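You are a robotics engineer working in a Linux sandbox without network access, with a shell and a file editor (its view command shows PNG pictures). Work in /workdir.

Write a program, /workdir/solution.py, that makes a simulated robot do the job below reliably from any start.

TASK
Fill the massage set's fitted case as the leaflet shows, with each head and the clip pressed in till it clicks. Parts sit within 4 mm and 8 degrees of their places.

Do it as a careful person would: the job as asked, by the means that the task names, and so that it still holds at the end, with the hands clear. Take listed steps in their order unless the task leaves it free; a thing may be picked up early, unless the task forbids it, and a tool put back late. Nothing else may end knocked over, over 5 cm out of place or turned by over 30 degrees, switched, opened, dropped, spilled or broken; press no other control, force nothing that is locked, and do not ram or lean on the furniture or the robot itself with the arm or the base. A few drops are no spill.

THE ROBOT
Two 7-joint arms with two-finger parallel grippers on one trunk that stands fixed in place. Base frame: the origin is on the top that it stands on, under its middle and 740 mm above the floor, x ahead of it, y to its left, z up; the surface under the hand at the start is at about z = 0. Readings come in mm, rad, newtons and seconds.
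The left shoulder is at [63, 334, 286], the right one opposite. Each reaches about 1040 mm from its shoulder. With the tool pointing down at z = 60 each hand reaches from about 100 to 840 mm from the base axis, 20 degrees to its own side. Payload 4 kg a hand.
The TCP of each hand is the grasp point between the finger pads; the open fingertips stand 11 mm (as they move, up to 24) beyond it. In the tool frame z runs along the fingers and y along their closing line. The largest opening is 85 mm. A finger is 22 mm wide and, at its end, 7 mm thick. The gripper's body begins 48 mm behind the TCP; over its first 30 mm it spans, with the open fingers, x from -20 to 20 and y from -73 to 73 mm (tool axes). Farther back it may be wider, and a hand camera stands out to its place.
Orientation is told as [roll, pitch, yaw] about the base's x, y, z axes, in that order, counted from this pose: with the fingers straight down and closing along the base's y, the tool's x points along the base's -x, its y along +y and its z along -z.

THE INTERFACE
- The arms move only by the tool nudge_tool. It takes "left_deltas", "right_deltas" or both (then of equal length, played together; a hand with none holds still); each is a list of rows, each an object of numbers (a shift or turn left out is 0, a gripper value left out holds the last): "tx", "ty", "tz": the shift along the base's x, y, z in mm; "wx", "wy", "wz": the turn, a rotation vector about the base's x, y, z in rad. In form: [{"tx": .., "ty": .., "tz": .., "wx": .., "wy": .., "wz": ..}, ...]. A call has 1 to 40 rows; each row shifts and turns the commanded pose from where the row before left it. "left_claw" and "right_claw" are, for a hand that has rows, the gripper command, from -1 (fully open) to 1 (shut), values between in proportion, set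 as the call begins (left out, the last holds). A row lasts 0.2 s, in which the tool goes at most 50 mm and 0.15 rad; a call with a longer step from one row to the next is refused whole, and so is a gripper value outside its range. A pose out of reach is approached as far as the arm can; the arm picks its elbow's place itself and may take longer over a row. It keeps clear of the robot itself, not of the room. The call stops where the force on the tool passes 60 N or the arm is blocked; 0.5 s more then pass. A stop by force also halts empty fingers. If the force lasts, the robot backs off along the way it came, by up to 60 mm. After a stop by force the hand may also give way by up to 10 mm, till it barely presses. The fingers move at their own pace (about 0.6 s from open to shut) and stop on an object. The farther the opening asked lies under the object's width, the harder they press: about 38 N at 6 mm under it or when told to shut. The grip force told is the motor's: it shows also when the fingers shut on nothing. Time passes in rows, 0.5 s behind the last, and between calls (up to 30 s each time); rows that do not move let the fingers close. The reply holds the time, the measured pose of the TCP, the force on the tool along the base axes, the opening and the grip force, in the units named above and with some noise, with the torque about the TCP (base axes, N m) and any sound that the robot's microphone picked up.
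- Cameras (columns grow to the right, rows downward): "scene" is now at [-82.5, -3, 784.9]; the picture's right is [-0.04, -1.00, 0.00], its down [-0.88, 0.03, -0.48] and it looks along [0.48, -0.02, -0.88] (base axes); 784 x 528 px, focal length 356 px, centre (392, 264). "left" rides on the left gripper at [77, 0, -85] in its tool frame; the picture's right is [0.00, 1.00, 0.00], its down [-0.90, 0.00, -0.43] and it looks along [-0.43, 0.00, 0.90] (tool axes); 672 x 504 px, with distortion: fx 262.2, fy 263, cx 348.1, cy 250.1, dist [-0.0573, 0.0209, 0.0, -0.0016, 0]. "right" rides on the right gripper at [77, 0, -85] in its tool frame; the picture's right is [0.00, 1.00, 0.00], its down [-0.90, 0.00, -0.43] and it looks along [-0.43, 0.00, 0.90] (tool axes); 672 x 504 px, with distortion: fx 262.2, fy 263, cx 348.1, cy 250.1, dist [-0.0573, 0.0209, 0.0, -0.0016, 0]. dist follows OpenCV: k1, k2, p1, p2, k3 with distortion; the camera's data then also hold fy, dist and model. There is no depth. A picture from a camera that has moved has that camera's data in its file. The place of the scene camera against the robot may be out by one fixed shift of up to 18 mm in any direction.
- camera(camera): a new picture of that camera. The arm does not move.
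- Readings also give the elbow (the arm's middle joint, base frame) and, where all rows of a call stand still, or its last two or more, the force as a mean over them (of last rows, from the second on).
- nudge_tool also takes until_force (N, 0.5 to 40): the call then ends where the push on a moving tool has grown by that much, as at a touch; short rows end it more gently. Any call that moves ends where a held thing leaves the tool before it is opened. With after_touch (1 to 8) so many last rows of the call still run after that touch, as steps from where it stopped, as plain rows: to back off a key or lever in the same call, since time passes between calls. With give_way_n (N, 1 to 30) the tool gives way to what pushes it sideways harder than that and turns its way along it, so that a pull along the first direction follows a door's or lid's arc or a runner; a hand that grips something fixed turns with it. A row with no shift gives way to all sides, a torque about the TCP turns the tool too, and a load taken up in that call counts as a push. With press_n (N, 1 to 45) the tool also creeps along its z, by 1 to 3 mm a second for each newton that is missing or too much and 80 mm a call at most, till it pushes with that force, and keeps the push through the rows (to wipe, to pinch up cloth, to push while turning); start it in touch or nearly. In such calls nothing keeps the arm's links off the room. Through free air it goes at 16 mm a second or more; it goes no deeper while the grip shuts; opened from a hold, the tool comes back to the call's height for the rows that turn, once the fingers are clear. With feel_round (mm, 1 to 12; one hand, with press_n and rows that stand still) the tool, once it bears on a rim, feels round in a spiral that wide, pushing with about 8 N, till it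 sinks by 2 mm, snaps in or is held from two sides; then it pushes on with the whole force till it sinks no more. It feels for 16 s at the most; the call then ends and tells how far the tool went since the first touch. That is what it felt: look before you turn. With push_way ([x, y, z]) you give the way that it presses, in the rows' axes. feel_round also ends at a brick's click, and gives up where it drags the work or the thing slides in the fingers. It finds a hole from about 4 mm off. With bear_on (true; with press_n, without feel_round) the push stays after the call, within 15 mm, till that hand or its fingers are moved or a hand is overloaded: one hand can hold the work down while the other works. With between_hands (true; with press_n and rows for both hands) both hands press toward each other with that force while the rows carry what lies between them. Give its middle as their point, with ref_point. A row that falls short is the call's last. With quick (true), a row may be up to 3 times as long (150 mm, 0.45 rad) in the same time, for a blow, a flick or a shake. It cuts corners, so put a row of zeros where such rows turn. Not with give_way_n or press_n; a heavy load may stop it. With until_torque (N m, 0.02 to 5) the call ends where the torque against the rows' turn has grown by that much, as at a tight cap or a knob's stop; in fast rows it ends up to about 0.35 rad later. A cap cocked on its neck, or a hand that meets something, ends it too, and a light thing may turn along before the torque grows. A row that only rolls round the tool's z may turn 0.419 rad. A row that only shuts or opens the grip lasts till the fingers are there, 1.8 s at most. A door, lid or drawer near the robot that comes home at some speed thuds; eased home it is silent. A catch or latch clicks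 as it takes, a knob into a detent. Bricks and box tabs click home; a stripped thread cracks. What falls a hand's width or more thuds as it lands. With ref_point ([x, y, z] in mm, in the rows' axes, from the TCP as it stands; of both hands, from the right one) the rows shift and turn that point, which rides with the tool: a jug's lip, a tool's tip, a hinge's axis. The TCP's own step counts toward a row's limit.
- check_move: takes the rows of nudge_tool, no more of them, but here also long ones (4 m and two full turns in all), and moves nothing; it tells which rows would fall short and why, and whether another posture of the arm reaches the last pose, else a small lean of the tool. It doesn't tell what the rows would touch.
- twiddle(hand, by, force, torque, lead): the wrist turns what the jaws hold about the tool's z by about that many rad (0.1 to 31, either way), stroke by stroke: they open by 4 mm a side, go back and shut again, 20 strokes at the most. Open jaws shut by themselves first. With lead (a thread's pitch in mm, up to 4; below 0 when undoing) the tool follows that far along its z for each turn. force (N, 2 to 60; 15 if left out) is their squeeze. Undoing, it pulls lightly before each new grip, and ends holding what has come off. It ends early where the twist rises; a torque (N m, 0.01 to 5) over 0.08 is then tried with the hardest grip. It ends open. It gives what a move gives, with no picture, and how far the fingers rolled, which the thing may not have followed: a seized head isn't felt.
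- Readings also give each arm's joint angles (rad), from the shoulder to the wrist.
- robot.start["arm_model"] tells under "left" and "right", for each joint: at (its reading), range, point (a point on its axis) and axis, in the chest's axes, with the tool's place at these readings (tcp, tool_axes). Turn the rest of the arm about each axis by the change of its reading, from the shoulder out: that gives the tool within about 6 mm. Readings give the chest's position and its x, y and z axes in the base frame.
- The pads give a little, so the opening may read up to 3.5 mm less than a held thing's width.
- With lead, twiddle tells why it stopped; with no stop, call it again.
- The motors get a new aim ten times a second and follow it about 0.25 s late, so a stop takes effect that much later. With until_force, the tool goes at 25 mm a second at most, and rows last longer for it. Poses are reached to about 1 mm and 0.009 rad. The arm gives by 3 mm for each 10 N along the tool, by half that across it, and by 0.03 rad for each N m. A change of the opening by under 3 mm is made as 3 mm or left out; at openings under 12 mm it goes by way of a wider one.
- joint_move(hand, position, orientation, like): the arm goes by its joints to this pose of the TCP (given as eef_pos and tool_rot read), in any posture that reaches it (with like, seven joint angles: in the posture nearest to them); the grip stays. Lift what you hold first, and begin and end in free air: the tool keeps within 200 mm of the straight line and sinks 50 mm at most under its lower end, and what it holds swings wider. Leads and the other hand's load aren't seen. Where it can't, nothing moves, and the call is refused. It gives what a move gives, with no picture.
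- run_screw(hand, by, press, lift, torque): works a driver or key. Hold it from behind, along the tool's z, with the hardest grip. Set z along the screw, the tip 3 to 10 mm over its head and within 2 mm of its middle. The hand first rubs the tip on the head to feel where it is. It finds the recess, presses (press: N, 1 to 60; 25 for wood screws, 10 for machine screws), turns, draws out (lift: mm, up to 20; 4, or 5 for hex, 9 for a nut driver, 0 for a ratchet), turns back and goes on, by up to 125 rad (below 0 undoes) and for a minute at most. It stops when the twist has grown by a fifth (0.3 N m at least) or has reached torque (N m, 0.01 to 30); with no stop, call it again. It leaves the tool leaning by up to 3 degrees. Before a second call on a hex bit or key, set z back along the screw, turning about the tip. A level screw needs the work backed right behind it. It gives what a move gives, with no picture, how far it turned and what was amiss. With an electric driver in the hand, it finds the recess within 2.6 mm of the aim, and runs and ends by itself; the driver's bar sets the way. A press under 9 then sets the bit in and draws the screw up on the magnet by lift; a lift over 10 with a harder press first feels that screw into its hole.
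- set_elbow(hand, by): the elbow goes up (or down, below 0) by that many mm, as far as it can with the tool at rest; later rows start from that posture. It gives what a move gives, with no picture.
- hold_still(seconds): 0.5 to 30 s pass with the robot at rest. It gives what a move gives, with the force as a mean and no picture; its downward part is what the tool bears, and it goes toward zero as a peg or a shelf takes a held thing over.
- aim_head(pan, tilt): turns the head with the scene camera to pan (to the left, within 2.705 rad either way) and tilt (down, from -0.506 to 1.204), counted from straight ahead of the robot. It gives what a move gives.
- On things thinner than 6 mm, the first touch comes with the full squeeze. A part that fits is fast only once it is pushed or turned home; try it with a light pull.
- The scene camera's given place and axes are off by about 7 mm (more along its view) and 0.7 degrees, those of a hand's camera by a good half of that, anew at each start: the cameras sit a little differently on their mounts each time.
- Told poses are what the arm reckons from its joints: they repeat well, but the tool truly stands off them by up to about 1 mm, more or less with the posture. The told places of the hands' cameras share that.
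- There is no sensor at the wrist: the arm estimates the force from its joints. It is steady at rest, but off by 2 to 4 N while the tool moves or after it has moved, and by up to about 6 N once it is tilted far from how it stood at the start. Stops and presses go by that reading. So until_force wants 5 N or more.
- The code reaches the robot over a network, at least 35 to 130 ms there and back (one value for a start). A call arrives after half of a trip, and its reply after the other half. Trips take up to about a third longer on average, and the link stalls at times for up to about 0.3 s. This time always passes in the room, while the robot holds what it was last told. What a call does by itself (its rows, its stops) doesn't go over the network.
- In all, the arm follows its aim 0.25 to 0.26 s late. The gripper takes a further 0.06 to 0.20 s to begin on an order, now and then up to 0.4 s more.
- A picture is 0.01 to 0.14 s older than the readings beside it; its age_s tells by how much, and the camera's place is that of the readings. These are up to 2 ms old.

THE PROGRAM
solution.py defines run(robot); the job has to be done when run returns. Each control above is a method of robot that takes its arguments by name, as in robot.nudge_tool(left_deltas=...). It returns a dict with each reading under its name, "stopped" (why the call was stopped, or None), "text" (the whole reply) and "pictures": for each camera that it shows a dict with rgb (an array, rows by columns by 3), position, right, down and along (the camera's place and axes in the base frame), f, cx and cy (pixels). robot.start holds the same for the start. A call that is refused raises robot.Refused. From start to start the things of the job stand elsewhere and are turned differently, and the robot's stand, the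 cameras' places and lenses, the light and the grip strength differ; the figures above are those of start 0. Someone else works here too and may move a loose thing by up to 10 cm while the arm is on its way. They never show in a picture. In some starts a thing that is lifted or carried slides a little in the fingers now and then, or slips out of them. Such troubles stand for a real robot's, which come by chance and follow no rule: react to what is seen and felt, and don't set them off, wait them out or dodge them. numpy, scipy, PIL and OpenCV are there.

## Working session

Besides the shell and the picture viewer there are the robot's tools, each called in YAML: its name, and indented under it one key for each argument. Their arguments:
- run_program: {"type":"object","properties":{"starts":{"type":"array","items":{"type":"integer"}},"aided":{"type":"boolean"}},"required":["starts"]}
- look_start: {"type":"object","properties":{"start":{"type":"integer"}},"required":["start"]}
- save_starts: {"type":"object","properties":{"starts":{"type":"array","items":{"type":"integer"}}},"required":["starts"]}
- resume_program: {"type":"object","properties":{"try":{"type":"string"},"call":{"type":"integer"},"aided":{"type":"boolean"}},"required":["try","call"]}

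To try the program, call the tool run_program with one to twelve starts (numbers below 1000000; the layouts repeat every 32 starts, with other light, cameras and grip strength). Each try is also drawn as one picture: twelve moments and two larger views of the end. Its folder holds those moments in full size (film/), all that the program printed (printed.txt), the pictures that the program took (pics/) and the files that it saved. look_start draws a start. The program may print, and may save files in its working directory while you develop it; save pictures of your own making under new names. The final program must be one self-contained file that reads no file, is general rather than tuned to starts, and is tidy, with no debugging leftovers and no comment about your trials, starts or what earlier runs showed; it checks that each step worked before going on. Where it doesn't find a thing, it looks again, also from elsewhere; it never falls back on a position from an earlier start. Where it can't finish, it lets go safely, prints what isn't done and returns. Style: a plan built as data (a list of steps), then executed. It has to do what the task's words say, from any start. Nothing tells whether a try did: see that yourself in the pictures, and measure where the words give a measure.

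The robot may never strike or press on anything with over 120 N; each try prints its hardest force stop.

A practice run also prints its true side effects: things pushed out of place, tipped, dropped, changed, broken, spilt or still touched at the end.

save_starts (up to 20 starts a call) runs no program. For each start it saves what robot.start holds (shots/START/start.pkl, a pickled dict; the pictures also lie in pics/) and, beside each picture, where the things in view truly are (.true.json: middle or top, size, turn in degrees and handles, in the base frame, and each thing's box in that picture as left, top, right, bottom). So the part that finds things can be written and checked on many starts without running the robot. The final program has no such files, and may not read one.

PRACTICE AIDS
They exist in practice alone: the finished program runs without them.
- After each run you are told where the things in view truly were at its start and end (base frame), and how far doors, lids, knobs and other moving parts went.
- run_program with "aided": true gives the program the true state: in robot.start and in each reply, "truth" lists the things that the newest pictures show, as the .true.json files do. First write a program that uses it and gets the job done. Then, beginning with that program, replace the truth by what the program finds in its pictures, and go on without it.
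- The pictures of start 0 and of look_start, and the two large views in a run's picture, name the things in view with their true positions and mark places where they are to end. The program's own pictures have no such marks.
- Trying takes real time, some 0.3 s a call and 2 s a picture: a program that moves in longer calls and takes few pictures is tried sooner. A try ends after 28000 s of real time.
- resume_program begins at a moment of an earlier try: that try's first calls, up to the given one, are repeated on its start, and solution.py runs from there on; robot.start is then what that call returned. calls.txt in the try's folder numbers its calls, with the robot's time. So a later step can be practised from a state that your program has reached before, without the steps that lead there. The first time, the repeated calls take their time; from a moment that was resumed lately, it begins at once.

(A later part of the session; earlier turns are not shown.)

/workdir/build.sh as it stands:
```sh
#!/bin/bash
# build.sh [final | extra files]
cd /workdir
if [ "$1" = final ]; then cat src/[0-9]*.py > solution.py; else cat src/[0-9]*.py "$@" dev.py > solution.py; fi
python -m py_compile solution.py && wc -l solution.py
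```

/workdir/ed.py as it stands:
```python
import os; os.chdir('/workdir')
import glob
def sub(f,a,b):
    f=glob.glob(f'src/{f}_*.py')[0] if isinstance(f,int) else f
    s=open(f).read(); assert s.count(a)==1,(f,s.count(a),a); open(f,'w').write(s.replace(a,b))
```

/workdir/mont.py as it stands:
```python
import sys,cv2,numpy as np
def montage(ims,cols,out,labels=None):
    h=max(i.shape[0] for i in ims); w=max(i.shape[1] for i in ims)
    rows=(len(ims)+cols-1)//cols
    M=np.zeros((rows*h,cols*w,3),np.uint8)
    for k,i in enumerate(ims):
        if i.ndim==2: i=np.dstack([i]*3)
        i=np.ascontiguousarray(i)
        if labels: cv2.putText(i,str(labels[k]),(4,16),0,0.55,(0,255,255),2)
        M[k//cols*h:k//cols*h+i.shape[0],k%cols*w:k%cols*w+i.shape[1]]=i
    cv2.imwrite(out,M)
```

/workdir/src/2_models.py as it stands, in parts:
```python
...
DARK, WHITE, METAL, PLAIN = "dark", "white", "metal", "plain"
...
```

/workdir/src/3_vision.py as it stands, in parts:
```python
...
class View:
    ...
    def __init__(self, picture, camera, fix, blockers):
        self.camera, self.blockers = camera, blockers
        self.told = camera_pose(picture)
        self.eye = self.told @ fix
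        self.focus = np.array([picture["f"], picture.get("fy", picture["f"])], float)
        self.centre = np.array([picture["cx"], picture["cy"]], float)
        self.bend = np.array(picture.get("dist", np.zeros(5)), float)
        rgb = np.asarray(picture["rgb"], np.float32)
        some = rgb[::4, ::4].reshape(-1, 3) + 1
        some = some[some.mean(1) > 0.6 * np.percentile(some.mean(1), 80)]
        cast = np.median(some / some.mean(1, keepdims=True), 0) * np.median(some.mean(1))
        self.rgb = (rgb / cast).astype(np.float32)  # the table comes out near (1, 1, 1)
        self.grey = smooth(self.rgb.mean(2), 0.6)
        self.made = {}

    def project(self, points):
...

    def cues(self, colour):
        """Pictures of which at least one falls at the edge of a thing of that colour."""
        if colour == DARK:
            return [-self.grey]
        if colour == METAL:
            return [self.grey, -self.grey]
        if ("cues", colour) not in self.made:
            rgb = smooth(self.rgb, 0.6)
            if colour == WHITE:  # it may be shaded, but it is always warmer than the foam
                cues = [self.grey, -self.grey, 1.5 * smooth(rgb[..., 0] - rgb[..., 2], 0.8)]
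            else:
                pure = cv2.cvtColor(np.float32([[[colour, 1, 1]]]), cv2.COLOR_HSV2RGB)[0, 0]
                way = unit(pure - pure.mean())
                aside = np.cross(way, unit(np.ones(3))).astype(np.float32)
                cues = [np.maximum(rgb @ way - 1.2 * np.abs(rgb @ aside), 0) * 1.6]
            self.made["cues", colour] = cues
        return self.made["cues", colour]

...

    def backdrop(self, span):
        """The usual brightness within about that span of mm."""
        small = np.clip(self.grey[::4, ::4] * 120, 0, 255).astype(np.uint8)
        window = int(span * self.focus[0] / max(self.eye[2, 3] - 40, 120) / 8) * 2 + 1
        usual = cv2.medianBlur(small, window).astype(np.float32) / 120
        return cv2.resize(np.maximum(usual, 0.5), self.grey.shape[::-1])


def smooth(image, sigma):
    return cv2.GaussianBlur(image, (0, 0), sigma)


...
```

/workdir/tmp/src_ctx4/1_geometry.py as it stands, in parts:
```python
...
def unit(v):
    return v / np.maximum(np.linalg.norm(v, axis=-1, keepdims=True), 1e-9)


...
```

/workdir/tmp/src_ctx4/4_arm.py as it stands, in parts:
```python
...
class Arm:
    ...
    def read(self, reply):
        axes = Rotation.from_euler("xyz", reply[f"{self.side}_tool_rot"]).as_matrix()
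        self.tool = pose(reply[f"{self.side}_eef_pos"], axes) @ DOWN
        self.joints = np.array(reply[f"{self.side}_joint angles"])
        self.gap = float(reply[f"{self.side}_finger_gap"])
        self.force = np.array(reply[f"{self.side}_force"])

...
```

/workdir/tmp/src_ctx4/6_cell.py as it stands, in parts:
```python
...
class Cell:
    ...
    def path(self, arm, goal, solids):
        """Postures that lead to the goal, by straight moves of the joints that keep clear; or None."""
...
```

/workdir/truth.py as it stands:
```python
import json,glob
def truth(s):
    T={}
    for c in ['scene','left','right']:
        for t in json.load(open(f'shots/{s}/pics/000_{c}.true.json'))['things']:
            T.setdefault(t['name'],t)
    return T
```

```bash
cd /workdir && ls runs/017_start2 runs/017_start9 2>&1 | head -30; cat runs/017_start2/printed.txt | tail; tail -3 runs/017_start2/calls.txt; python brief.py 017; free -m; dmesg 2>/dev/null | tail -5
```

```text
runs/017_start2:
calls.txt
film
film.png
pics
printed.txt
solution.py

runs/017_start9:
pics
printed.txt
solution.py
32 86.9 s joint_move
33 87.0 s camera
34 87.1 s camera
017_start1 stock []
   gun[35: L0 touch <the gun is not where it was> FIND[43 found [ 0.5  0.3 -2.1] tilt0 z0.0 L1 L0 thud <the left arm did not get through: stopped (left hand): the held thing left the t> <the gun slipped out of the fingers> FIND[64 found [0.1 0.6 0.2] tilt0 z0.0 L1 L1 b12.6 Rt h-1.1 Rt h-1.2 Rt h-0.8
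   clip[113: R0 x L2 b13.6 snap p24
   ball[153: R15 x L1 b27.0 round[1.1,0.0,-10.2] p24 p30 snap p36
   flat[198: L1 x R1 b17.9 snap p24
   bullet[236: L0 x R1 b17.3 snap p24
   fork[274: L15 x R1 b17.4 snap p24
   cushion[313: R15 x L1 b18.1 snap p24
   wedge[351: L0 x R0 b25.7 round[-0.4,-0.5,-7.6] snap p24
   dome[389: L1 x refused R0 b27.7 round[-0.2,-0.2,-5.6] snap p24
   charger[462: L15 <there is no free way for the left arm> R30 R30 b26.2 round[-1.5,-2.6,-13.1] Rt h-0.7
   bottle[491: R0 R0 slip? [-0.6 0.9 -0.7 -0.4 -1.9 0. ] err [-0.8 -1.8 1.4] tilt 2/0 b27.2 round[0.2,0.3,-14.0] Rt h-0.8 <The case is filled.>
   FINAL OK worst 2.1 unseen 0
   calls 521 clock 1060.9 real 1335 cpu 167
017_start17 stock []
   gun[35: L15 L15 slip? [-1.4 0.4 -0.9 0.3 0.9 -0.1] err [1.8 0.1 0.9] tilt 1/0 b13.4 Lt h0.0 Lt h0.1 Rt h-0.6
   clip[78: L0 <the clip is not where it was> FIND[87 found [-0.2  0.8  0.4] tilt90 z0.0 L1 x R0 b13.9 snap p24
   ball[134: L0 x R1 b29.1 round[-7.1,4.6,-2.9] <the ball stays on the rim> R1 b28.7 round[2.0,-0.9,-0.6] <the ball stays on the rim> R4 b28.7 round[-0.9,-5.8,-9.8] snap p24
   flat[199: R19 x L0 b17.0 snap p24
   bullet[239: L15 x R1 b17.2 snap p24
   fork[277: R0 x refused L0 b17.1 snap p24
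   cushion[315: R0 x L0 b18.2 snap p24
   wedge[352: L0 x R1 b29.1 round[-1.0,-1.8,-11.7] snap p24
   dome[391: L15 x R0 b18.3 snap p24
   battery[427: L15 L15 b26.9 round[-0.4,4.7,-6.9] Rt h2.4 Rt h14.3 p18 <the battery stands 14 mm too high> R0 R0 b13.2 Rt h-0.4 Rt h-0.3
   FINAL OK worst 2.0 unseen 0
   calls 551 clock 1180.4 real 1376 cpu 176
017_start4 stock []
   gun[35: L0 L0 slip? [-1.8 0.5 1.7 1.8 3.1 0.4] err [ 1.7 -0.1 -0.1] tilt 4/0 b12.1 Lt h-0.4 Lt h-0.1 Rt h-0.2
   clip[75: R0 x L1 snap b12.9 p24
   ball[111: R15 x L0 b18.2 snap p24
   flat[149: R15 x L2 b14.6 snap p24
   bullet[183: R0 x L1 b28.2 round[-0.4,0.1,-10.5] snap p24
   fork[219: R0 x L1 b29.2 round[-0.6,-0.2,-10.2] snap p24
   cushion[255: R0 x L0 b28.7 round[1.0,2.7,-11.2] snap p24
   wedge[292: L0 x R1 b18.4 snap p24
   dome[331: R15 x L0 b19.3 snap p24
   charger[399: R0 R0 slip? [ 0.  0.5 -0.1 0.1 -2.1 -0.7] err [ 0. -1.2 0.2] tilt 2/0 b27.2 round[-0.4,-2.9,-13.9] Rt h-0.2
   FINAL OK worst 2.1 unseen 0
   calls 459 clock 922.5 real 1264 cpu 149
017_start8 stock []
   gun[37: L30 L30 touch R0 R0 b12.7 Lt h-0.3 Lt h-0.4 Rt h0.1
   clip[101: R0 R0 touch L0 x R1 b27.6 round[0.2,-2.1,-14.7] snap p24
   ball[157: R30 <the ball is not where it was> FIND[167 found [-0.1  0.5  1.2] tilt78 z-9.0 R30 x L1 b26.9 round[0.2,-0.1,-10.1] snap p24
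   flat[219: R1 x L1 b18.9 snap p24
   bullet[253: R0 x refused L2 b18.2 snap p24
   fork[290: L15 L15 touch R0 x L0 b17.9 snap p24
   cushion[344: R0 x L1 b17.6 snap p24
   wedge[379: L0 x R0 b16.9 snap p24
   dome[418: L1 x R0 b28.2 round[-0.2,-0.5,-7.0] snap p24
   bottle[522: L0 L0 slip? [-0.6 0.6 -0.2 0.5 -1.2 -0. ] err [-1.9 1.7 -0.3] tilt 1/0 b27.1 round[0.0,0.3,-14.7] Rt h0.1 <The case is filled.>
   FINAL OK worst 1.7 unseen 0
   calls 554 clock 1139.5 real 1364 cpu 169
               total        used        free      shared  buff/cache   available
Mem:            3984         348        3530          13         327        3636
Swap:              0           0           0
```

```bash
cd /workdir && ls runs/017_start9/pics | tail -2; ls runs/017_start10/pics | tail -1;  ls runs/017_start14/pics | tail -1; ls runs/016_start4/pics | tail -1; grep -n "class Replay" -A32 lib.py
```

```text
047_scene.json
047_scene.png
047_scene.png
048_scene.png
048_scene.png
21:class Replay:
22-    """Feeds a logged run back to the program."""
23-    class Refused(Exception): pass
24-    def __init__(s,folder):
25-        s.f=glob.glob(f'/workdir/runs/{folder}*')[0]; s.log=pickle.load(open(s.f+'/log.pkl','rb')); s.i=0; fs=sorted((f for f in glob.glob(s.f+'/pics/*.png') if '/000_' not in f),key=lambda f:int(f.split('/')[-1].split('_')[0])); s.files=dict(zip([n for n,a,k,r in s.log if a=='camera'][::-1],fs[::-1])); s.start=s.get(0); s.truth={}; s.n=0
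26-    def get(s,i):
27-        n,name,kw,r=s.log[i]; r=dict(r)
28-        if 'refused' in r: raise s.Refused(r['refused'])
29-        if 'pictures' in r: r['pictures']={c:dict(p,rgb=_cv.imread(s.files[n] if n else f'{s.f}/pics/000_{c}.png')[...,::-1]) for c,p in r['pictures'].items()}
30-        return r
31-    def __getattr__(s,name):
32-        def f(**kw):
33-            s.i+=1; s.n=s.i
34-            if s.i>=len(s.log) or s.log[s.i][1]!=name: raise SystemExit(f'replay differs at {s.i}: {name}')
35-            return s.get(s.i)
36-        return f
37-def logged_views(folder,upto=10**9):
38-    """A Cell and all views of a run (uncalibrated), with the last truth seen for each thing."""
39-    R=Replay(folder); c=Cell(R); V=[]; T={}
40-    for i,(n,name,kw,r) in enumerate(R.log):
41-        if n>upto: break
42-        if 'refused' in r: continue
43-        r=R.get(i)
44-        if 'left_eef_pos' in r:
45-            for a in c.arms.values(): a.read(r)
46-        for t in r.get('truth') or []: T[t['name']]=t
47-        for cam,p in r.get('pictures',{}).items(): V.append(c.view(cam,p)); V[-1].n=n
48-    return c,V,T
49-def calibrated(folder,upto=10**9):
50-    """Cell, views (dict by call number) calibrated on the survey, and the truth per call."""
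51-    f=glob.glob(f'/workdir/runs/{folder}*')[0]
52-    c,V,T=logged_views(folder,upto); log=pickle.load(open(f+'/log.pkl','rb'))
53-    end=min([n for n,a,k,r in log if a=='nudge_tool']+[10**9])
```

```bash
cd /workdir && cat > tmp/e2.py <<'EOF'
import sys; sys.path.insert(0,'/workdir')
from ed import sub
s=open('/workdir/src/3_vision.py').read()
a=s.index('    def cues(self, colour):'); b=s.index('    def backdrop(')
s=s[:a]+'''    @lru_cache(16)
    def cues(self, colour):
        """Pictures of which at least one falls at the edge of a thing of that colour."""
        if colour == DARK:
            return [-self.grey]
        if colour == METAL:
            return [self.grey, -self.grey]
        rgb = smooth(self.rgb, 0.6)
        if colour == WHITE:  # it may be shaded, but it is always warmer than the foam
            return [self.grey, -self.grey, 1.5 * smooth(rgb[..., 0] - rgb[..., 2], 0.8)]
        pure = cv2.cvtColor(np.float32([[[colour, 1, 1]]]), cv2.COLOR_HSV2RGB)[0, 0]
        way = unit(pure - pure.mean())
        aside = np.cross(way, unit(np.ones(3))).astype(np.float32)
        return [np.maximum(rgb @ way - 1.2 * np.abs(rgb @ aside), 0) * 1.6]

    @lru_cache(56)
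    def mask(self, colour):
        """From 0 to 1, how surely each pixel has that colour; with None, any that isn't the table's."""
        hue, strength, value = cv2.split(cv2.cvtColor(smooth(self.rgb, 0.7), cv2.COLOR_RGB2HSV))
        if colour == WHITE:
            mask = np.clip((self.grey / self.backdrop(120) - 1.04) / 0.09, 0, 1) * (strength < 0.2)
        elif colour == DARK:
            mask = np.clip((0.82 - value / self.backdrop(220)) / 0.27, 0, 1) * (strength * value < 0.12)
        elif colour is None:
            mask = (self.mask(DARK) > 0.85) | ((strength > 0.3) & (value > 0.2))
        else:
            off = np.abs((hue - colour + 180) % 360 - 180)
            mask = (off < (11 if colour < 60 else 22)) & (strength > 0.3) & (strength * value > 0.07)
        return mask.astype(np.float32)

'''+s[b:]
s=s.replace("        self.made = {}\n","")
open('/workdir/src/3_vision.py','w').write(s)
EOF
python tmp/e2.py; grep -n "made" src/*.py lib.py dev.py ov.py; python tmp/mem.py 017_start4 | tail -8
```

```text
find 1.7 (404, 404)
find 1.5 (404, 404)
__init__ 2.8 (404, 404)
find 0.6 (411, 410)
find 1.0 (411, 410)
find 0.5 (411, 410)
__init__ 2.8 (411, 410)
clutter 0.4 (425, 425)
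```

```bash
cd /workdir && grep -n "=====" runs/017_start17/dbg.txt | head -4; sed -n '/===== ball/,/===== flat/p' runs/017_start17/dbg.txt | cut -c1-260;  sed -n '/===== battery/,/===== charger/p' runs/017_start17/dbg.txt | cut -c1-260
```

```text
4:[35 91s] ===== gun
19:[78 178s] ===== clip
39:[134 303s] ===== ball
66:[199 465s] ===== flat
[134 303s] ===== ball
[134 303s] stroke left ball at [438. -62.  26.] lean 0 w 20 cost 1.9
[135 306s] park right
[138 313s]  refit (1.00 n114 1.4/0.4) [ 0.3 -0.6  0.6]
[141 318s]  refit (0.99 n180 1.1/0.1) [-0.5 -1.4  0.6]
[144 324s] handover [370.  24. 153.] [-43.   0.   5. -60.  60. -75.]
[149 338s]  load 2 (0.93 n54 0.0/0.0) (0.98 n58 0.7/0.7) [-0.5  0.3  0.1 -0.1  0.4  0.6] err [ 0.2 -1.   0.5] tilt 40/39 gap 19.5
[158 350s]  load 2 (0.92 n133 0.0/0.0) (0.89 n128 0.3/0.7) [-0.2  0.1  0.2  0.2  0.7  0. ] err [ 0.2 -1.1  1.1] tilt 39/40 gap 37.5
[158 350s] stroke right ball at [431.  39.  65.] lean 1 w 38 cost 0.4
[158 350s] park left
[162 363s]  load 1 (0.72 n39 0.0/0.0) (1.00 n53 1.4/0.3) [-0.5  1.1 -0.1 -0.3 -0.1  0. ] err [-1.3 -0.6  2. ] tilt 0/0 gap 37.5
[168 372s]  feel {'force': 10, 'step': 3} miss [-0.06  0.06 29.19] F [-0.6 -0.6  3.6] gap 37.5 True bottom 29.1
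   TEXT 169 nudge_tool ['the right tool went since the first touch: [-7.1, 4.6, -2.9]']
ball: the ball stays on the rim
[172 393s] stroke right ball at [432.  38.  65.] lean 1 w 38 cost 0.2
[174 397s]  load 1 (0.21 n6 0.0/0.0) (0.76 n28 2.5/3.2) [-0.1 -0.4 -0.2  0.9  3.1  0. ] err [-0.9  3.1  0.9] tilt 3/11 gap 37.5
[180 406s]  feel {'force': 10, 'step': 3} miss [-0.36  0.03 29.61] F [0.8 0.2 4. ] gap 37.5 True bottom 28.7
   TEXT 181 nudge_tool ['the right tool went since the first touch: [2.0, -0.9, -0.6]']
ball: the ball stays on the rim
[184 427s] stroke right ball at [430.  40.  65.] lean 4 w 38 cost 0.9
[186 437s]  load 1 (0.43 n42 0.0/0.0) (1.00 n97 3.2/5.3) [-0.6 -0.9 -0.4 -1.7  5.   0.1] err [-0.9 -1.8  0.5] tilt 5/6 gap 37.5
[192 445s]  feel {'force': 10, 'step': 3} miss [-0.17  0.02 29.87] F [-0.5 -0.8  2.8] gap 37.5 True bottom 28.7
   TEXT 193 nudge_tool ['the right tool went since the first touch: [-0.9, -5.8, -9.8]', 'stopped in row 2 (right hand): it sank and bears again, or is held from two sides; the commanded pose is now the measured one']
[194 456s]  feel {} miss [ 0.04 -1.81  0.2 ] F [-0.4 -1.8  2.5] gap 37.5 False bottom 19.0
   TEXT 195 nudge_tool ['heard: snap']
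[195 459s]  feel {'force': 24, 'step': 2} miss [ 4.22  4.67 27.02] F [1.5 0.5 4.2] gap 37.5 True bottom 12.4
[199 465s]  SEAT ball
[199 465s] ===== flat
[427 940s] ===== battery
[427 940s] stroke left battery at [540. 395.  42.] lean 15 w 35 cost 2.6
[430 946s]  refit (0.88 n132 1.2/0.1) [-0.4 -0.5 -0.5]
[433 951s]  refit (0.99 n148 0.2/0.1) [-0.3 -0.7 -0.5]
[436 957s] stroke left battery at [237. 167.  54.] lean 15 w 35 cost 0.7
[436 957s] park right
[439 965s]  load 1 (0.73 n58 0.0/0.0) (0.94 n75 0.5/0.2) [-0.  -0.4  0.1  0.2 -0.1 -0.2] err [ 0.5  1.1 -0.1] tilt 0/0 gap 34.7
[445 973s]  feel {'force': 10, 'step': 3} miss [ 0.19  0.17 25.78] F [-0.6 -0.3  0. ] gap 34.7 True bottom 26.9
   TEXT 446 nudge_tool ['the left tool went since the first touch: [-0.4, 4.7, -6.9]', 'stopped in row 2 (left hand): it sank and bears again, or is held from two sides; the commanded pose is now the measured one']
[449 984s] stroke right battery at [237. 204.  71.] lean 0 w 0 cost 0.3
[450 986s] park left
[454 996s]  feel {} miss [ 0.28  0.53 17.4 ] F [ 1.7 -0.1  3.6] gap 0.0 True None
[456 998s] stroke right battery at [237. 138.  71.] lean 0 w 0 cost 0.1
[459 1003s]  feel {} miss [ 0.08 -0.18 29.3 ] F [0.4 0.  4.1] gap 0.0 True None
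[460 1005s]  feel {'force': 18, 'step': 2} miss [ 1.68  4.17 27.8 ] F [ 0.9 -0.6  4. ] gap 0.0 True None
battery: the battery stands 14 mm too high
[463 1008s] stroke right battery at [237. 171.  63.] lean 0 w 35 cost 0.9
[465 1016s]  refit  [0.1 0.9 1.1]
[467 1021s]  refit  [0.1 0.9 1.1]
[470 1026s] stroke right battery at [237. 171.  55.] lean 0 w 35 cost 0.1
[472 1027s]  load 1 (0.13 n9 0.0/0.0) (1.00 n51 4.0/7.6) [ 0.4 -0.3  0.6 -0.2 -7.6 -0.2] err [-1.  -0.9 -0.1] tilt 8/10 gap 35.3
[478 1037s]  feel {'force': 10, 'step': 3} miss [-0.   -0.36 13.79] F [-2.  -0.1  1. ] gap 35.3 True bottom 13.2
[481 1041s] stroke right battery at [237. 204.  71.] lean 0 w 0 cost 0.5
[485 1053s]  feel {} miss [-0.12 -0.37 14.6 ] F [-0.2 -0.1  4.8] gap 0.0 True None
[487 1055s] stroke right battery at [237. 138.  71.] lean 0 w 0 cost 0.1
[490 1060s]  feel {} miss [-0.32 -0.18 14.7 ] F [-0.5  0.5  3.5] gap 0.0 True None
[492 1063s]  SEAT battery
[492 1063s] ===== charger
```

```bash
cd /workdir && ./build.sh
```

```text
1973 solution.py
```

run_program:
  starts: [2,9,10,11,12,14,21]
  aided: true

```text
start 2: the program ran to its end; ended at 1120 s after 565 calls; force stops 0; side effects: none; picture: runs/018_start2/film.png
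truly, at the start (base frame, mm): fitted case middle [346.0, 140.0, 15.0], turned -90.0 degrees; display massage gun middle [236.0, 477.0, 24.0], turned 166.0 degrees; battery pack middle [394.0, 445.0, 18.0], turned 85.0 degrees; charger middle [348.0, -231.0, 32.0], turned 161.0 degrees; oil bottle middle [170.0, -349.0, 38.0], turned -13.0 degrees; ball head middle [403.0, -348.0, 16.0], turned -118.0 degrees; flat head middle [123.0, -76.0, 15.0], turned -53.0 degrees; bullet head middle [548.0, -201.0, 12.0], turned -7.0 degrees; fork head middle [453.0, -199.0, 10.0], turned -147.0 degrees; cushion head middle [52.0, -125.0, 18.0], turned 98.0 degrees; wedge head middle [186.0, -203.0, 11.0], turned 122.0 degrees; dome head middle [156.0, 8.0, 14.0], turned -110.0 degrees; holding clip middle [32.0, 187.0, 10.0], turned 161.0 degrees; leaflet middle [581.0, 78.0, 133.0], turned -92.0 degrees; bulb cage middle [315.0, -425.0, 38.0], turned -90.0 degrees
truly, at the end (base frame, mm): fitted case middle [346.0, 140.0, 15.0], turned -90.0 degrees; display massage gun middle [318.0, 221.0, 36.0], turned -90.0 degrees; battery pack middle [297.0, 98.0, 30.0], turned 90.0 degrees; charger middle [268.0, 14.0, 44.0], turned 90.0 degrees; oil bottle middle [341.0, 15.0, 50.0], turned 60.0 degrees; ball head middle [428.0, 293.0, 45.0], turned -89.0 degrees; flat head middle [428.0, 243.0, 38.0], turned 177.0 degrees; bullet head middle [428.0, 192.0, 46.0], turned 180.0 degrees; fork head middle [428.0, 141.0, 45.0], turned 90.0 degrees; cushion head middle [428.0, 89.0, 41.0], turned -180.0 degrees; wedge head middle [428.0, 38.0, 45.0], turned 90.0 degrees; dome head middle [428.0, -12.0, 38.0], turned -179.0 degrees; holding clip middle [301.0, 252.0, 39.0], turned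 89.0 degrees; leaflet middle [581.0, 78.0, 133.0], turned -92.0 degrees
The case is filled.
calls 565 clock 1119.7 real 663 cpu 119

start 9: the program ran to its end; ended at 929 s after 482 calls; force stops 0; side effects: none; picture: runs/018_start9/film.png
truly, at the start (base frame, mm): fitted case middle [397.0, 163.0, 15.0], turned -94.0 degrees; display massage gun middle [311.0, 569.0, 24.0], turned -87.0 degrees; battery pack middle [466.0, 479.0, 18.0], turned 160.0 degrees; charger middle [454.0, -155.0, 32.0], turned 175.0 degrees; oil bottle middle [299.0, -325.0, 38.0], turned -173.0 degrees; ball head middle [203.0, -110.0, 16.0], turned 97.0 degrees; flat head middle [406.0, -307.0, 15.0], turned -33.0 degrees; bullet head middle [398.0, -235.0, 12.0], turned 43.0 degrees; fork head middle [193.0, 103.0, 10.0], turned -70.0 degrees; cushion head middle [666.0, -178.0, 18.0], turned 17.0 degrees; wedge head middle [61.0, -240.0, 11.0], turned -71.0 degrees; dome head middle [357.0, -128.0, 14.0], turned 112.0 degrees; holding clip middle [312.0, 420.0, 10.0], turned -176.0 degrees; leaflet middle [649.0, 144.0, 133.0], turned -90.0 degrees; bulb cage middle [365.0, -425.0, 38.0], turned -90.0 degrees; pink shade middle [265.0, -425.0, 9.0], turned -90.0 degrees
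truly, at the end (base frame, mm): fitted case middle [397.0, 163.0, 15.0], turned -94.0 degrees; display massage gun middle [375.0, 246.0, 36.0], turned -94.0 degrees; battery pack middle [345.0, 126.0, 30.0], turned 86.0 degrees; charger middle [309.0, 44.0, 44.0], turned -94.0 degrees; oil bottle middle [383.0, 39.0, 50.0], turned -158.0 degrees; ball head middle [489.0, 310.0, 45.0], turned -92.0 degrees; flat head middle [485.0, 259.0, 38.0], turned 177.0 degrees; bullet head middle [482.0, 208.0, 46.0], turned 176.0 degrees; fork head middle [479.0, 158.0, 45.0], turned 87.0 degrees; cushion head middle [475.0, 107.0, 41.0], turned -94.0 degrees; wedge head middle [472.0, 56.0, 45.0], turned 87.0 degrees; dome head middle [469.0, 5.0, 38.0], turned 179.0 degrees; holding clip middle [359.0, 278.0, 39.0], turned 86.0 degrees; leaflet middle [649.0, 144.0, 133.0], turned -90.0 degrees; bulb cage middle [365.0, -425.0, 38.0], turned -90.0 degrees; bulb cage middle [365.0, -515.0, 38.0], turned -90.0 degrees
The case is filled.
calls 482 clock 928.7 real 589 cpu 98

start 10: the program ran to its end; ended at 995 s after 492 calls; force stops 0; side effects: none; picture: runs/018_start10/film.png
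truly, at the start (base frame, mm): fitted case middle [320.0, 55.0, 15.0], turned -177.0 degrees; display massage gun middle [152.0, 544.0, 24.0], turned 177.0 degrees; battery pack middle [441.0, 309.0, 18.0], turned -12.0 degrees; charger middle [540.0, -410.0, 32.0], turned 14.0 degrees; oil bottle middle [445.0, -209.0, 38.0], turned 75.0 degrees; ball head middle [307.0, -254.0, 16.0], turned -120.0 degrees; flat head middle [462.0, -111.0, 15.0], turned 156.0 degrees; bullet head middle [445.0, -360.0, 12.0], turned -132.0 degrees; fork head middle [271.0, -138.0, 10.0], turned 9.0 degrees; cushion head middle [609.0, -221.0, 18.0], turned 34.0 degrees; wedge head middle [161.0, -265.0, 11.0], turned -63.0 degrees; dome head middle [514.0, -312.0, 14.0], turned 77.0 degrees; holding clip middle [206.0, 294.0, 10.0], turned -158.0 degrees; leaflet middle [642.0, 133.0, 133.0], turned -90.0 degrees; bulb cage middle [365.0, -425.0, 38.0], turned -90.0 degrees; bulb cage middle [365.0, -515.0, 38.0], turned -90.0 degrees
truly, at the end (base frame, mm): fitted case middle [320.0, 55.0, 15.0], turned -176.0 degrees; display massage gun middle [398.0, 89.0, 36.0], turned -177.0 degrees; battery pack middle [275.0, 101.0, 30.0], turned 4.0 degrees; charger middle [490.0, -112.0, 32.0], turned 85.0 degrees; oil bottle middle [445.0, -209.0, 38.0], turned 75.0 degrees; ball head middle [478.0, -17.0, 45.0], turned -176.0 degrees; flat head middle [427.0, -21.0, 38.0], turned 4.0 degrees; bullet head middle [376.0, -24.0, 46.0], turned 83.0 degrees; fork head middle [325.0, -27.0, 45.0], turned -176.0 degrees; cushion head middle [274.0, -30.0, 41.0], turned 93.0 degrees; wedge head middle [224.0, -33.0, 45.0], turned -176.0 degrees; dome head middle [173.0, -36.0, 38.0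], turned 93.0 degrees; holding clip middle [429.0, 107.0, 39.0], turned 4.0 degrees; leaflet middle [642.0, 133.0, 133.0], turned -90.0 degrees; bulb cage middle [365.0, -425.0, 38.0], turned -90.0 degrees
Stopping: there is no way on for the charger.
Not in the case: charger, bottle.
FINAL BAD ['charger', 'bottle'] gun 0.7/0/1 clip 0.8/0/0 ball 0.9/1/0 flat 1.4/1/0 bullet 1.0/0/0 fork 0.7/1/0 cushion 0.9/1/0 wedge 0.9/1/0 dome 1.6/
calls 492 clock 979.4 real 641 cpu 140

start 11: the program ran to its end; ended at 466 s after 287 calls; force stops 0; side effects: none; picture: runs/018_start11/film.png
truly, at the start (base frame, mm): fitted case middle [353.0, 105.0, 15.0], turned -91.0 degrees; display massage gun middle [280.0, 468.0, 24.0], turned 40.0 degrees; battery pack middle [432.0, 467.0, 18.0], turned 175.0 degrees; charger middle [370.0, -351.0, 32.0], turned -70.0 degrees; oil bottle middle [270.0, -255.0, 38.0], turned 34.0 degrees; ball head middle [89.0, -230.0, 16.0], turned 0.0 degrees; flat head middle [303.0, -149.0, 15.0], turned -65.0 degrees; bullet head middle [571.0, -133.0, 12.0], turned 96.0 degrees; fork head middle [449.0, -147.0, 10.0], turned -74.0 degrees; cushion head middle [440.0, -232.0, 18.0], turned -91.0 degrees; wedge head middle [189.0, -251.0, 11.0], turned 1.0 degrees; dome head middle [158.0, -60.0, 14.0], turned 59.0 degrees; holding clip middle [448.0, 352.0, 10.0], turned -16.0 degrees; leaflet middle [628.0, 218.0, 133.0], turned -90.0 degrees; bulb cage middle [365.0, -425.0, 38.0], turned -90.0 degrees; bulb cage middle [365.0, -515.0, 38.0], turned -90.0 degrees
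truly, at the end (base frame, mm): fitted case middle [353.0, 105.0, 15.0], turned -91.0 degrees; display massage gun middle [327.0, 183.0, 38.0], turned -91.0 degrees; battery pack middle [432.0, 467.0, 18.0], turned 175.0 degrees; charger middle [370.0, -351.0, 32.0], turned -70.0 degrees; oil bottle middle [270.0, -255.0, 38.0], turned 34.0 degrees; ball head middle [89.0, -230.0, 16.0], turned 0.0 degrees; flat head middle [303.0, -149.0, 15.0], turned -65.0 degrees; bullet head middle [571.0, -133.0, 12.0], turned 96.0 degrees; fork head middle [449.0, -147.0, 10.0], turned -74.0 degrees; cushion head middle [440.0, -232.0, 18.0], turned -91.0 degrees; wedge head middle [189.0, -251.0, 11.0], turned 1.0 degrees; dome head middle [158.0, -60.0, 14.0], turned 59.0 degrees; holding clip middle [448.0, 352.0, 10.0], turned -16.0 degrees; bulb cage middle [465.0, -570.0, 38.0], turned -90.0 degrees; bulb cage middle [365.0, -515.0, 38.0], turned -90.0 degrees; leaflet middle [628.0, 218.0, 133.0], turned -90.0 degrees
Stopping: the gun did not go in.
Not in the case: gun, clip, ball, flat, bullet, fork, cushion, wedge, dome, battery, charger, bottle.
FINAL BAD ['clip', 'ball', 'flat', 'bullet', 'fork', 'cushion', 'wedge', 'dome', 'battery', 'charger', 'bottle'] gun 3.0/2/0 clip 194.6/90/75 ball 599
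calls 287 clock 466.0 real 361 cpu 77

start 12: the program ran to its end; ended at 917 s after 499 calls; force stops 0; side effects: none; picture: runs/018_start12/film.png
truly, at the start (base frame, mm): fitted case middle [388.0, 72.0, 15.0], turned -91.0 degrees; display massage gun middle [270.0, 494.0, 24.0], turned 133.0 degrees; battery pack middle [495.0, 406.0, 18.0], turned -23.0 degrees; charger middle [496.0, -161.0, 32.0], turned 85.0 degrees; oil bottle middle [416.0, -212.0, 38.0], turned 108.0 degrees; ball head middle [271.0, -259.0, 16.0], turned 125.0 degrees; flat head middle [601.0, -348.0, 15.0], turned -10.0 degrees; bullet head middle [489.0, -311.0, 12.0], turned -19.0 degrees; fork head middle [121.0, -63.0, 10.0], turned 83.0 degrees; cushion head middle [117.0, -233.0, 18.0], turned 105.0 degrees; wedge head middle [372.0, -352.0, 11.0], turned 49.0 degrees; dome head middle [227.0, -53.0, 14.0], turned -39.0 degrees; holding clip middle [72.0, 179.0, 10.0], turned 65.0 degrees; bulb cage middle [365.0, -475.0, 38.0], turned -90.0 degrees; leaflet middle [640.0, 110.0, 133.0], turned -89.0 degrees; bulb cage middle [365.0, -565.0, 38.0], turned -90.0 degrees
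truly, at the end (base frame, mm): fitted case middle [388.0, 72.0, 15.0], turned -91.0 degrees; display massage gun middle [362.0, 152.0, 36.0], turned -91.0 degrees; battery pack middle [339.0, 31.0, 30.0], turned -90.0 degrees; charger middle [309.0, -53.0, 44.0], turned 89.0 degrees; oil bottle middle [382.0, -54.0, 50.0], turned 170.0 degrees; ball head middle [473.0, 224.0, 45.0], turned -87.0 degrees; flat head middle [472.0, 172.0, 38.0], turned -179.0 degrees; bullet head middle [471.0, 121.0, 46.0], turned -178.0 degrees; fork head middle [471.0, 71.0, 45.0], turned 89.0 degrees; cushion head middle [470.0, 20.0, 41.0], turned 169.0 degrees; wedge head middle [469.0, -31.0, 45.0], turned 89.0 degrees; dome head middle [468.0, -82.0, 38.0], turned 179.0 degrees; holding clip middle [345.0, 185.0, 39.0], turned 89.0 degrees; leaflet middle [640.0, 110.0, 133.0], turned -89.0 degrees; bulb cage middle [365.0, -475.0, 38.0], turned -90.0 degrees
The case is filled.
calls 499 clock 916.6 real 576 cpu 100

start 14: the program ran to its end; ended at 1522 s after 724 calls; force stops 0; side effects: none; picture: runs/018_start14/film.png
truly, at the start (base frame, mm): fitted case middle [323.0, 281.0, 15.0], turned 178.0 degrees; display massage gun middle [106.0, 545.0, 24.0], turned -86.0 degrees; battery pack middle [459.0, 474.0, 18.0], turned 75.0 degrees; charger middle [455.0, -298.0, 32.0], turned -94.0 degrees; oil bottle middle [393.0, 92.0, 38.0], turned 152.0 degrees; ball head middle [362.0, -131.0, 16.0], turned 157.0 degrees; flat head middle [509.0, -124.0, 15.0], turned 17.0 degrees; bullet head middle [474.0, -215.0, 12.0], turned 151.0 degrees; fork head middle [315.0, 6.0, 10.0], turned -104.0 degrees; cushion head middle [579.0, -172.0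, 18.0], turned -95.0 degrees; wedge head middle [218.0, -12.0, 11.0], turned -121.0 degrees; dome head middle [267.0, -262.0, 14.0], turned 179.0 degrees; holding clip middle [445.0, 608.0, 10.0], turned 106.0 degrees; leaflet middle [636.0, 170.0, 133.0], turned -90.0 degrees; bulb cage middle [365.0, -375.0, 38.0], turned -90.0 degrees
truly, at the end (base frame, mm): fitted case middle [323.0, 281.0, 15.0], turned 178.0 degrees; display massage gun middle [405.0, 305.0, 36.0], turned 177.0 degrees; battery pack middle [285.0, 331.0, 30.0], turned 178.0 degrees; charger middle [200.0, 363.0, 44.0], turned -2.0 degrees; oil bottle middle [197.0, 291.0, 50.0], turned 169.0 degrees; ball head middle [472.0, 193.0, 45.0], turned -45.0 degrees; flat head middle [422.0, 195.0, 38.0], turned -91.0 degrees; bullet head middle [370.0, 197.0, 46.0], turned 89.0 degrees; fork head middle [320.0, 199.0, 45.0], turned 178.0 degrees; cushion head middle [269.0, 201.0, 41.0], turned 77.0 degrees; wedge head middle [218.0, 203.0, 45.0], turned 178.0 degrees; dome head middle [167.0, 205.0, 38.0], turned -92.0 degrees; holding clip middle [437.0, 321.0, 39.0], turned 177.0 degrees
The case is filled.
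calls 724 clock 1521.8 real 809 cpu 120

start 21: the program ran to its end; ended at 958 s after 580 calls; force stops 0; side effects: none; picture: runs/018_start21/film.png
truly, at the start (base frame, mm): fitted case middle [375.0, 88.0, 15.0], turned -92.0 degrees; display massage gun middle [280.0, 450.0, 24.0], turned -6.0 degrees; battery pack middle [442.0, 357.0, 18.0], turned 116.0 degrees; charger middle [159.0, -6.0, 32.0], turned -29.0 degrees; oil bottle middle [143.0, -192.0, 38.0], turned 154.0 degrees; ball head middle [204.0, -373.0, 16.0], turned -45.0 degrees; flat head middle [556.0, -186.0, 15.0], turned 159.0 degrees; bullet head middle [440.0, -184.0, 12.0], turned 59.0 degrees; fork head middle [173.0, 188.0, 10.0], turned -52.0 degrees; cushion head middle [522.0, -420.0, 18.0], turned -103.0 degrees; wedge head middle [244.0, -193.0, 11.0], turned 142.0 degrees; dome head middle [322.0, -231.0, 14.0], turned 150.0 degrees; holding clip middle [651.0, 374.0, 10.0], turned -42.0 degrees; leaflet middle [623.0, 78.0, 133.0], turned -92.0 degrees
truly, at the end (base frame, mm): fitted case middle [375.0, 88.0, 15.0], turned -92.0 degrees; display massage gun middle [350.0, 167.0, 36.0], turned -92.0 degrees; battery pack middle [323.0, 50.0, 30.0], turned 88.0 degrees; charger middle [292.0, -36.0, 44.0], turned -92.0 degrees; oil bottle middle [367.0, -36.0, 50.0], turned -148.0 degrees; ball head middle [463.0, 238.0, 45.0], turned 137.0 degrees; flat head middle [460.0, 187.0, 38.0], turned 94.0 degrees; bullet head middle [459.0, 136.0, 46.0], turned 180.0 degrees; fork head middle [457.0, 85.0, 45.0], turned 88.0 degrees; cushion head middle [455.0, 34.0, 41.0], turned 178.0 degrees; wedge head middle [453.0, -18.0, 45.0], turned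 88.0 degrees; dome head middle [451.0, -68.0, 38.0], turned -179.0 degrees; holding clip middle [334.0, 201.0, 39.0], turned 88.0 degrees; leaflet middle [623.0, 78.0, 133.0], turned -92.0 degrees
The case is filled.
calls 580 clock 957.4 real 618 cpu 107
```

```bash
cd /workdir; python brief.py 018
```

```text
018_start10 stock [('ball', '589')]
   clip[73: R0 x L1 b27.3 round[-1.6,-0.5,0.0] snap p24
   ball[110: R15 <the ball is not where it was> FIND[114 found [-0.4 -0.7  1. ] tilt78 z-9.0 L15 x refused R2 b17.9 snap p24
   flat[172: L15 x R3 refused b17.4 snap p24
   bullet[211: R0 x L1 b19.5 snap p24
   fork[248: L0 x R0 b16.8 snap p24
   cushion[285: R0 x L1 b16.3 snap p24
   wedge[323: L15 x R1 b17.8 snap p24
   dome[360: R15 x L1 b17.0 snap p24
   battery[397: L0 L0 b27.9 round[-1.4,4.9,-7.3] Rt h2.8 p18 <the battery stands 3 mm too high> R0 R0 R9 b25.7 round[-2.5,-2.7,-13.8] Rt h-0.1 Rt h0.0
   charger[460: R0 R0 thud <the right arm did not get through: stopped (right hand): the held thing left the> <the charger slipped out of the fingers> FIND[470 found [-20.6 203.6  12.6] tilt0 z0.0 <there is no way on for the charger.> <charger, bottle.>
   FINAL BAD ['charger', 'bottle'] gun 0.7/0/1 clip 0.8/0/0 ball 0.9/1/0 flat 1.4/1/0 bullet 1.0/0/0 fork 0.7/1/0 cushion 0.9/1/0 wedge 0.9/1/0 dome 1.6/0/0 battery 0.8/0/0 charger 382.1/0/81 bottle 361.1/0/0
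   calls 492 clock 979.4 real 641 cpu 140
018_start11 stock []
   gun[34: L15 L15 slip? [-0.9 -0.3 -0.9 0.2 1. -0.1] err [0. 1.7 1.1] tilt 1/0 b15.2 Lt h0.5 Lt h3.3 p18 <the gun stands 3 mm too high> L0 L0 b14.5 Lt h0.5 Lt h3.4 p18 <the gun stands 3 mm too high> L0 L0 b14.9 Lt h0.3 Lt h3.4 p18 <the gun stands 3 mm too high> L0 L0 b14.5 Lt h0.4 Lt h3.4 p18 <the gun stands 3 mm too high> L0 L0 b14.5 Lt h0.5 Lt h3.6 p18 <the gun stands 4 mm too high> L0 L0 b14.6 Lt h0.5 Lt h3.5 p18 <the gun stands 3 mm too high> L0 L0 b14.7 Lt h0.1 Lt h3.4 p18 <the gun stands 4 mm too high> L0 L0 b14.7 Lt h0.4 Lt h3.4 p18 <the gun stands 3 mm too high> <the gun did not go in.> <gun, clip, ball, flat, bullet, fork, cushion, wedge, dome, battery, charger, bot>
   FINAL BAD ['clip', 'ball', 'flat', 'bullet', 'fork', 'cushion', 'wedge', 'dome', 'battery', 'charger', 'bottle'] gun 3.0/2/0 clip 194.6/90/75 ball 599.3/78/0 flat 379.6/78/0 bullet 319.5/90/0 fork 253.4/94/17 cushion 285.6/90/0 wedge 353.0/90/88 dome 275.5/81/0 battery 422.4/0/86 charger 346.5/0/21 bottle 247.3/0/0
   calls 287 clock 466.0 real 361 cpu 77
018_start12 stock []
   gun[35: L0 <the left hand was stopped: stopped in row 3 (left hand): the held thing left the> <the gun slipped out of the fingers> FIND[46 found [-0.4 -1.1  0.4] tilt0 z0.0 L1 L1 b13.6 Rt h0.4 Rt h0.2 Rt h0.4
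   clip[95: R0 x L1 b14.3 snap p24
   ball[133: L15 x refused R1 b28.4 round[0.0,-0.7,-10.8] snap p24
   flat[176: R0 x L2 b18.4 snap p24
   bullet[213: R0 x L1 snap b15.5 p24
   fork[250: L0 x refused R0 b18.0 snap p24
   cushion[291: L15 x R1 b17.2 snap p24
   wedge[330: L15 x slip? [ 7.5  1.5 -1.2  1.1 -42.  1.1] err [-1.7 2.5 0.4] tilt 94/95 x R1 b16.9 snap p24
   dome[372: L0 x R2 b17.1 snap p24
   FINAL OK worst 1.8 unseen 0
   calls 499 clock 916.6 real 576 cpu 100
018_start14 stock []
   clip[72: L0 L0 touch R0 x L0 b14.3 snap p24
   ball[126: L15 x refused R1 b26.1 round[1.4,-1.7,-0.4] <the ball stays on the rim> R2 b26.6 round[5.4,-2.4,-0.6] <the ball stays on the rim> R3 b26.6 round[4.0,-0.7,-0.4] <the ball stays on the rim> R6 b26.9 round[4.4,-0.2,-0.4] <the ball stays on the rim> R10 b27.3 round[-0.1,-1.2,-0.5] <the ball stays on the rim> R14 refused b27.8 round[4.3,2.9,-0.2] <the ball stays on the rim> R14 b27.3 round[1.7,-0.1,-0.6] <the ball stays on the rim> R16 refused b27.6 round[3.5,-2.6,-1.0] <the ball stays on the rim> R20 b27.6 round[0.7,-0.7,-0.5] <the ball stays on the rim> R26 refused b28.4 round[2.2,-2.5,-0.3] <the ball stays on the rim> R28 b28.5 round[10.1,1.7,0.1] <the ball stays on the rim> R28 refused refused b28.7 round[4.5,-1.3,-0.6] <the ball stays on the rim> R34 touch R0 R0 b28.6 round[-1.0,-0.8,-11.2] snap p24
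   flat[343: R1 x L2 b18.4 snap p24
   bullet[380: R0 x refused L2 b17.8 snap p24
   fork[419: L0 x R0 b17.5 snap p24
   cushion[457: R0 x thud <the right arm did not get through: stopped (right hand): the held thing left the> <the cushion slipped out of the fingers> FIND[469 found [ 0.  -0.1  1.9] tilt77 z-10.0 L15 x R1 b28.0 round[-0.3,-0.5,-6.8] snap p24
   wedge[531: L0 <the wedge is not where it was> FIND[540 found [-0.8  0.7  1.2] tilt90 z0.0 L15 x R2 b18.7 snap p24
   dome[590: L0 x refused R1 b28.0 round[0.3,0.4,-5.1] snap p24
   bottle[691: R0 R0 R0 b15.0 round[-2.2,-0.4,0.0] Rt h0.0 <The case is filled.>
   FINAL OK worst 1.8 unseen 0
   calls 724 clock 1521.8 real 809 cpu 120
018_start2 stock []
   gun[34: L15 <the left hand was stopped: stopped in row 3 (left hand): the held thing left the> <the gun slipped out of the fingers> FIND[45 found [ 0.6 -0.3  1. ] tilt0 z0.0 L15 L14 touch R15 R15 refused refused b13.6 Rt h0.2 Rt h0.2 Rt h0.3
   clip[116: R0 x L1 b14.4 snap p24
   ball[153: R0 x L1 b28.4 round[-0.4,0.3,-10.2] snap p24
   flat[191: L1 x R1 slip? [-2.7 1.1 2.8 1.7 -7.2 0.2] err [ 1.3 -5.2 -1.2] tilt 7/1 b26.2 round[-2.2,-3.2,-11.1] snap p24
   bullet[232: R15 x L1 b19.0 snap p24
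   fork[270: R0 x L1 b16.9 snap p24
   cushion[306: L0 x R1 b28.0 round[-0.7,-2.2,-10.9] snap p24
   wedge[347: L0 x refused R0 b30.8 round[-0.5,1.3,-11.3] snap p24
   dome[387: L0 x R1 b18.7 snap p24
   bottle[487: L15 L15 thud <the left arm did not get through: stopped (left hand): the held thing left the t> <the bottle slipped out of the fingers> FIND[497 found [-1.8 -0.5 -0.1] tilt0 z0.0 L1 L0 thud <the left arm did not get through: stopped (left hand): the held thing left the t> <the bottle slipped out of the fingers> FIND[521 found [0.4 0.2 2.7] tilt0 z0.0 L0 L0 b15.7 round[-2.7,1.7,0.1] Rt h0.2 <The case is filled.>
   FINAL OK worst 1.3 unseen 0
   calls 565 clock 1119.7 real 663 cpu 119
018_start21 stock []
   gun[35: L0 <the gun is not where it was> FIND[44 found [ 1.  -0.1  0.9] tilt0 z0.0 L0 L0 b13.9 Rt h-0.5 Rt h-0.4 Rt h-0.4
   clip[94: L0 x R1 b15.6 snap p24
   ball[133: R30 x L0 b26.1 round[-3.8,-1.7,-12.1] snap p24
   flat[173: L19 x R1 b17.6 snap p24
   bullet[214: L0 x R0 <the case is not where it was> R1 <the case is not where it was> R1 <the case is not where it was> R1 <the case is not where it was> R1 <the case is not where it was> R1 <the case is not where it was> R1 <the case is not where it was> R1 <the case is not where it was> R1 b18.1 snap p24
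   fork[336: R0 x L1 b18.1 snap p24
   cushion[372: R0 x L2 b17.9 snap p24
   wedge[409: L0 x refused R0 b16.4 snap p24
   dome[449: L1 x refused R1 b18.2 snap p24
   FINAL OK worst 2.1 unseen 0
   calls 580 clock 957.4 real 618 cpu 107
018_start9 stock []
   clip[72: L0 x R1 b27.0 round[-0.2,-1.4,-0.1] snap p24
   ball[113: R15 x L1 b19.1 snap p24
   flat[149: R15 x L0 b18.8 snap p24
   bullet[183: R0 x L0 b19.4 snap p24
   fork[218: R0 x L1 b18.6 snap p24
   cushion[253: R15 x L1 b28.7 round[-0.3,-1.2,-11.2] snap p24
   wedge[290: L30 <the wedge is not where it was> FIND[301 found [-0.  -1.5  1. ] tilt90 z0.0 L1 x R1 b17.4 snap p24
   dome[351: R15 x refused L1 b28.5 round[-1.0,-0.9,-11.5] snap p24
   FINAL OK worst 1.6 unseen 0
   calls 482 clock 928.7 real 589 cpu 98
```

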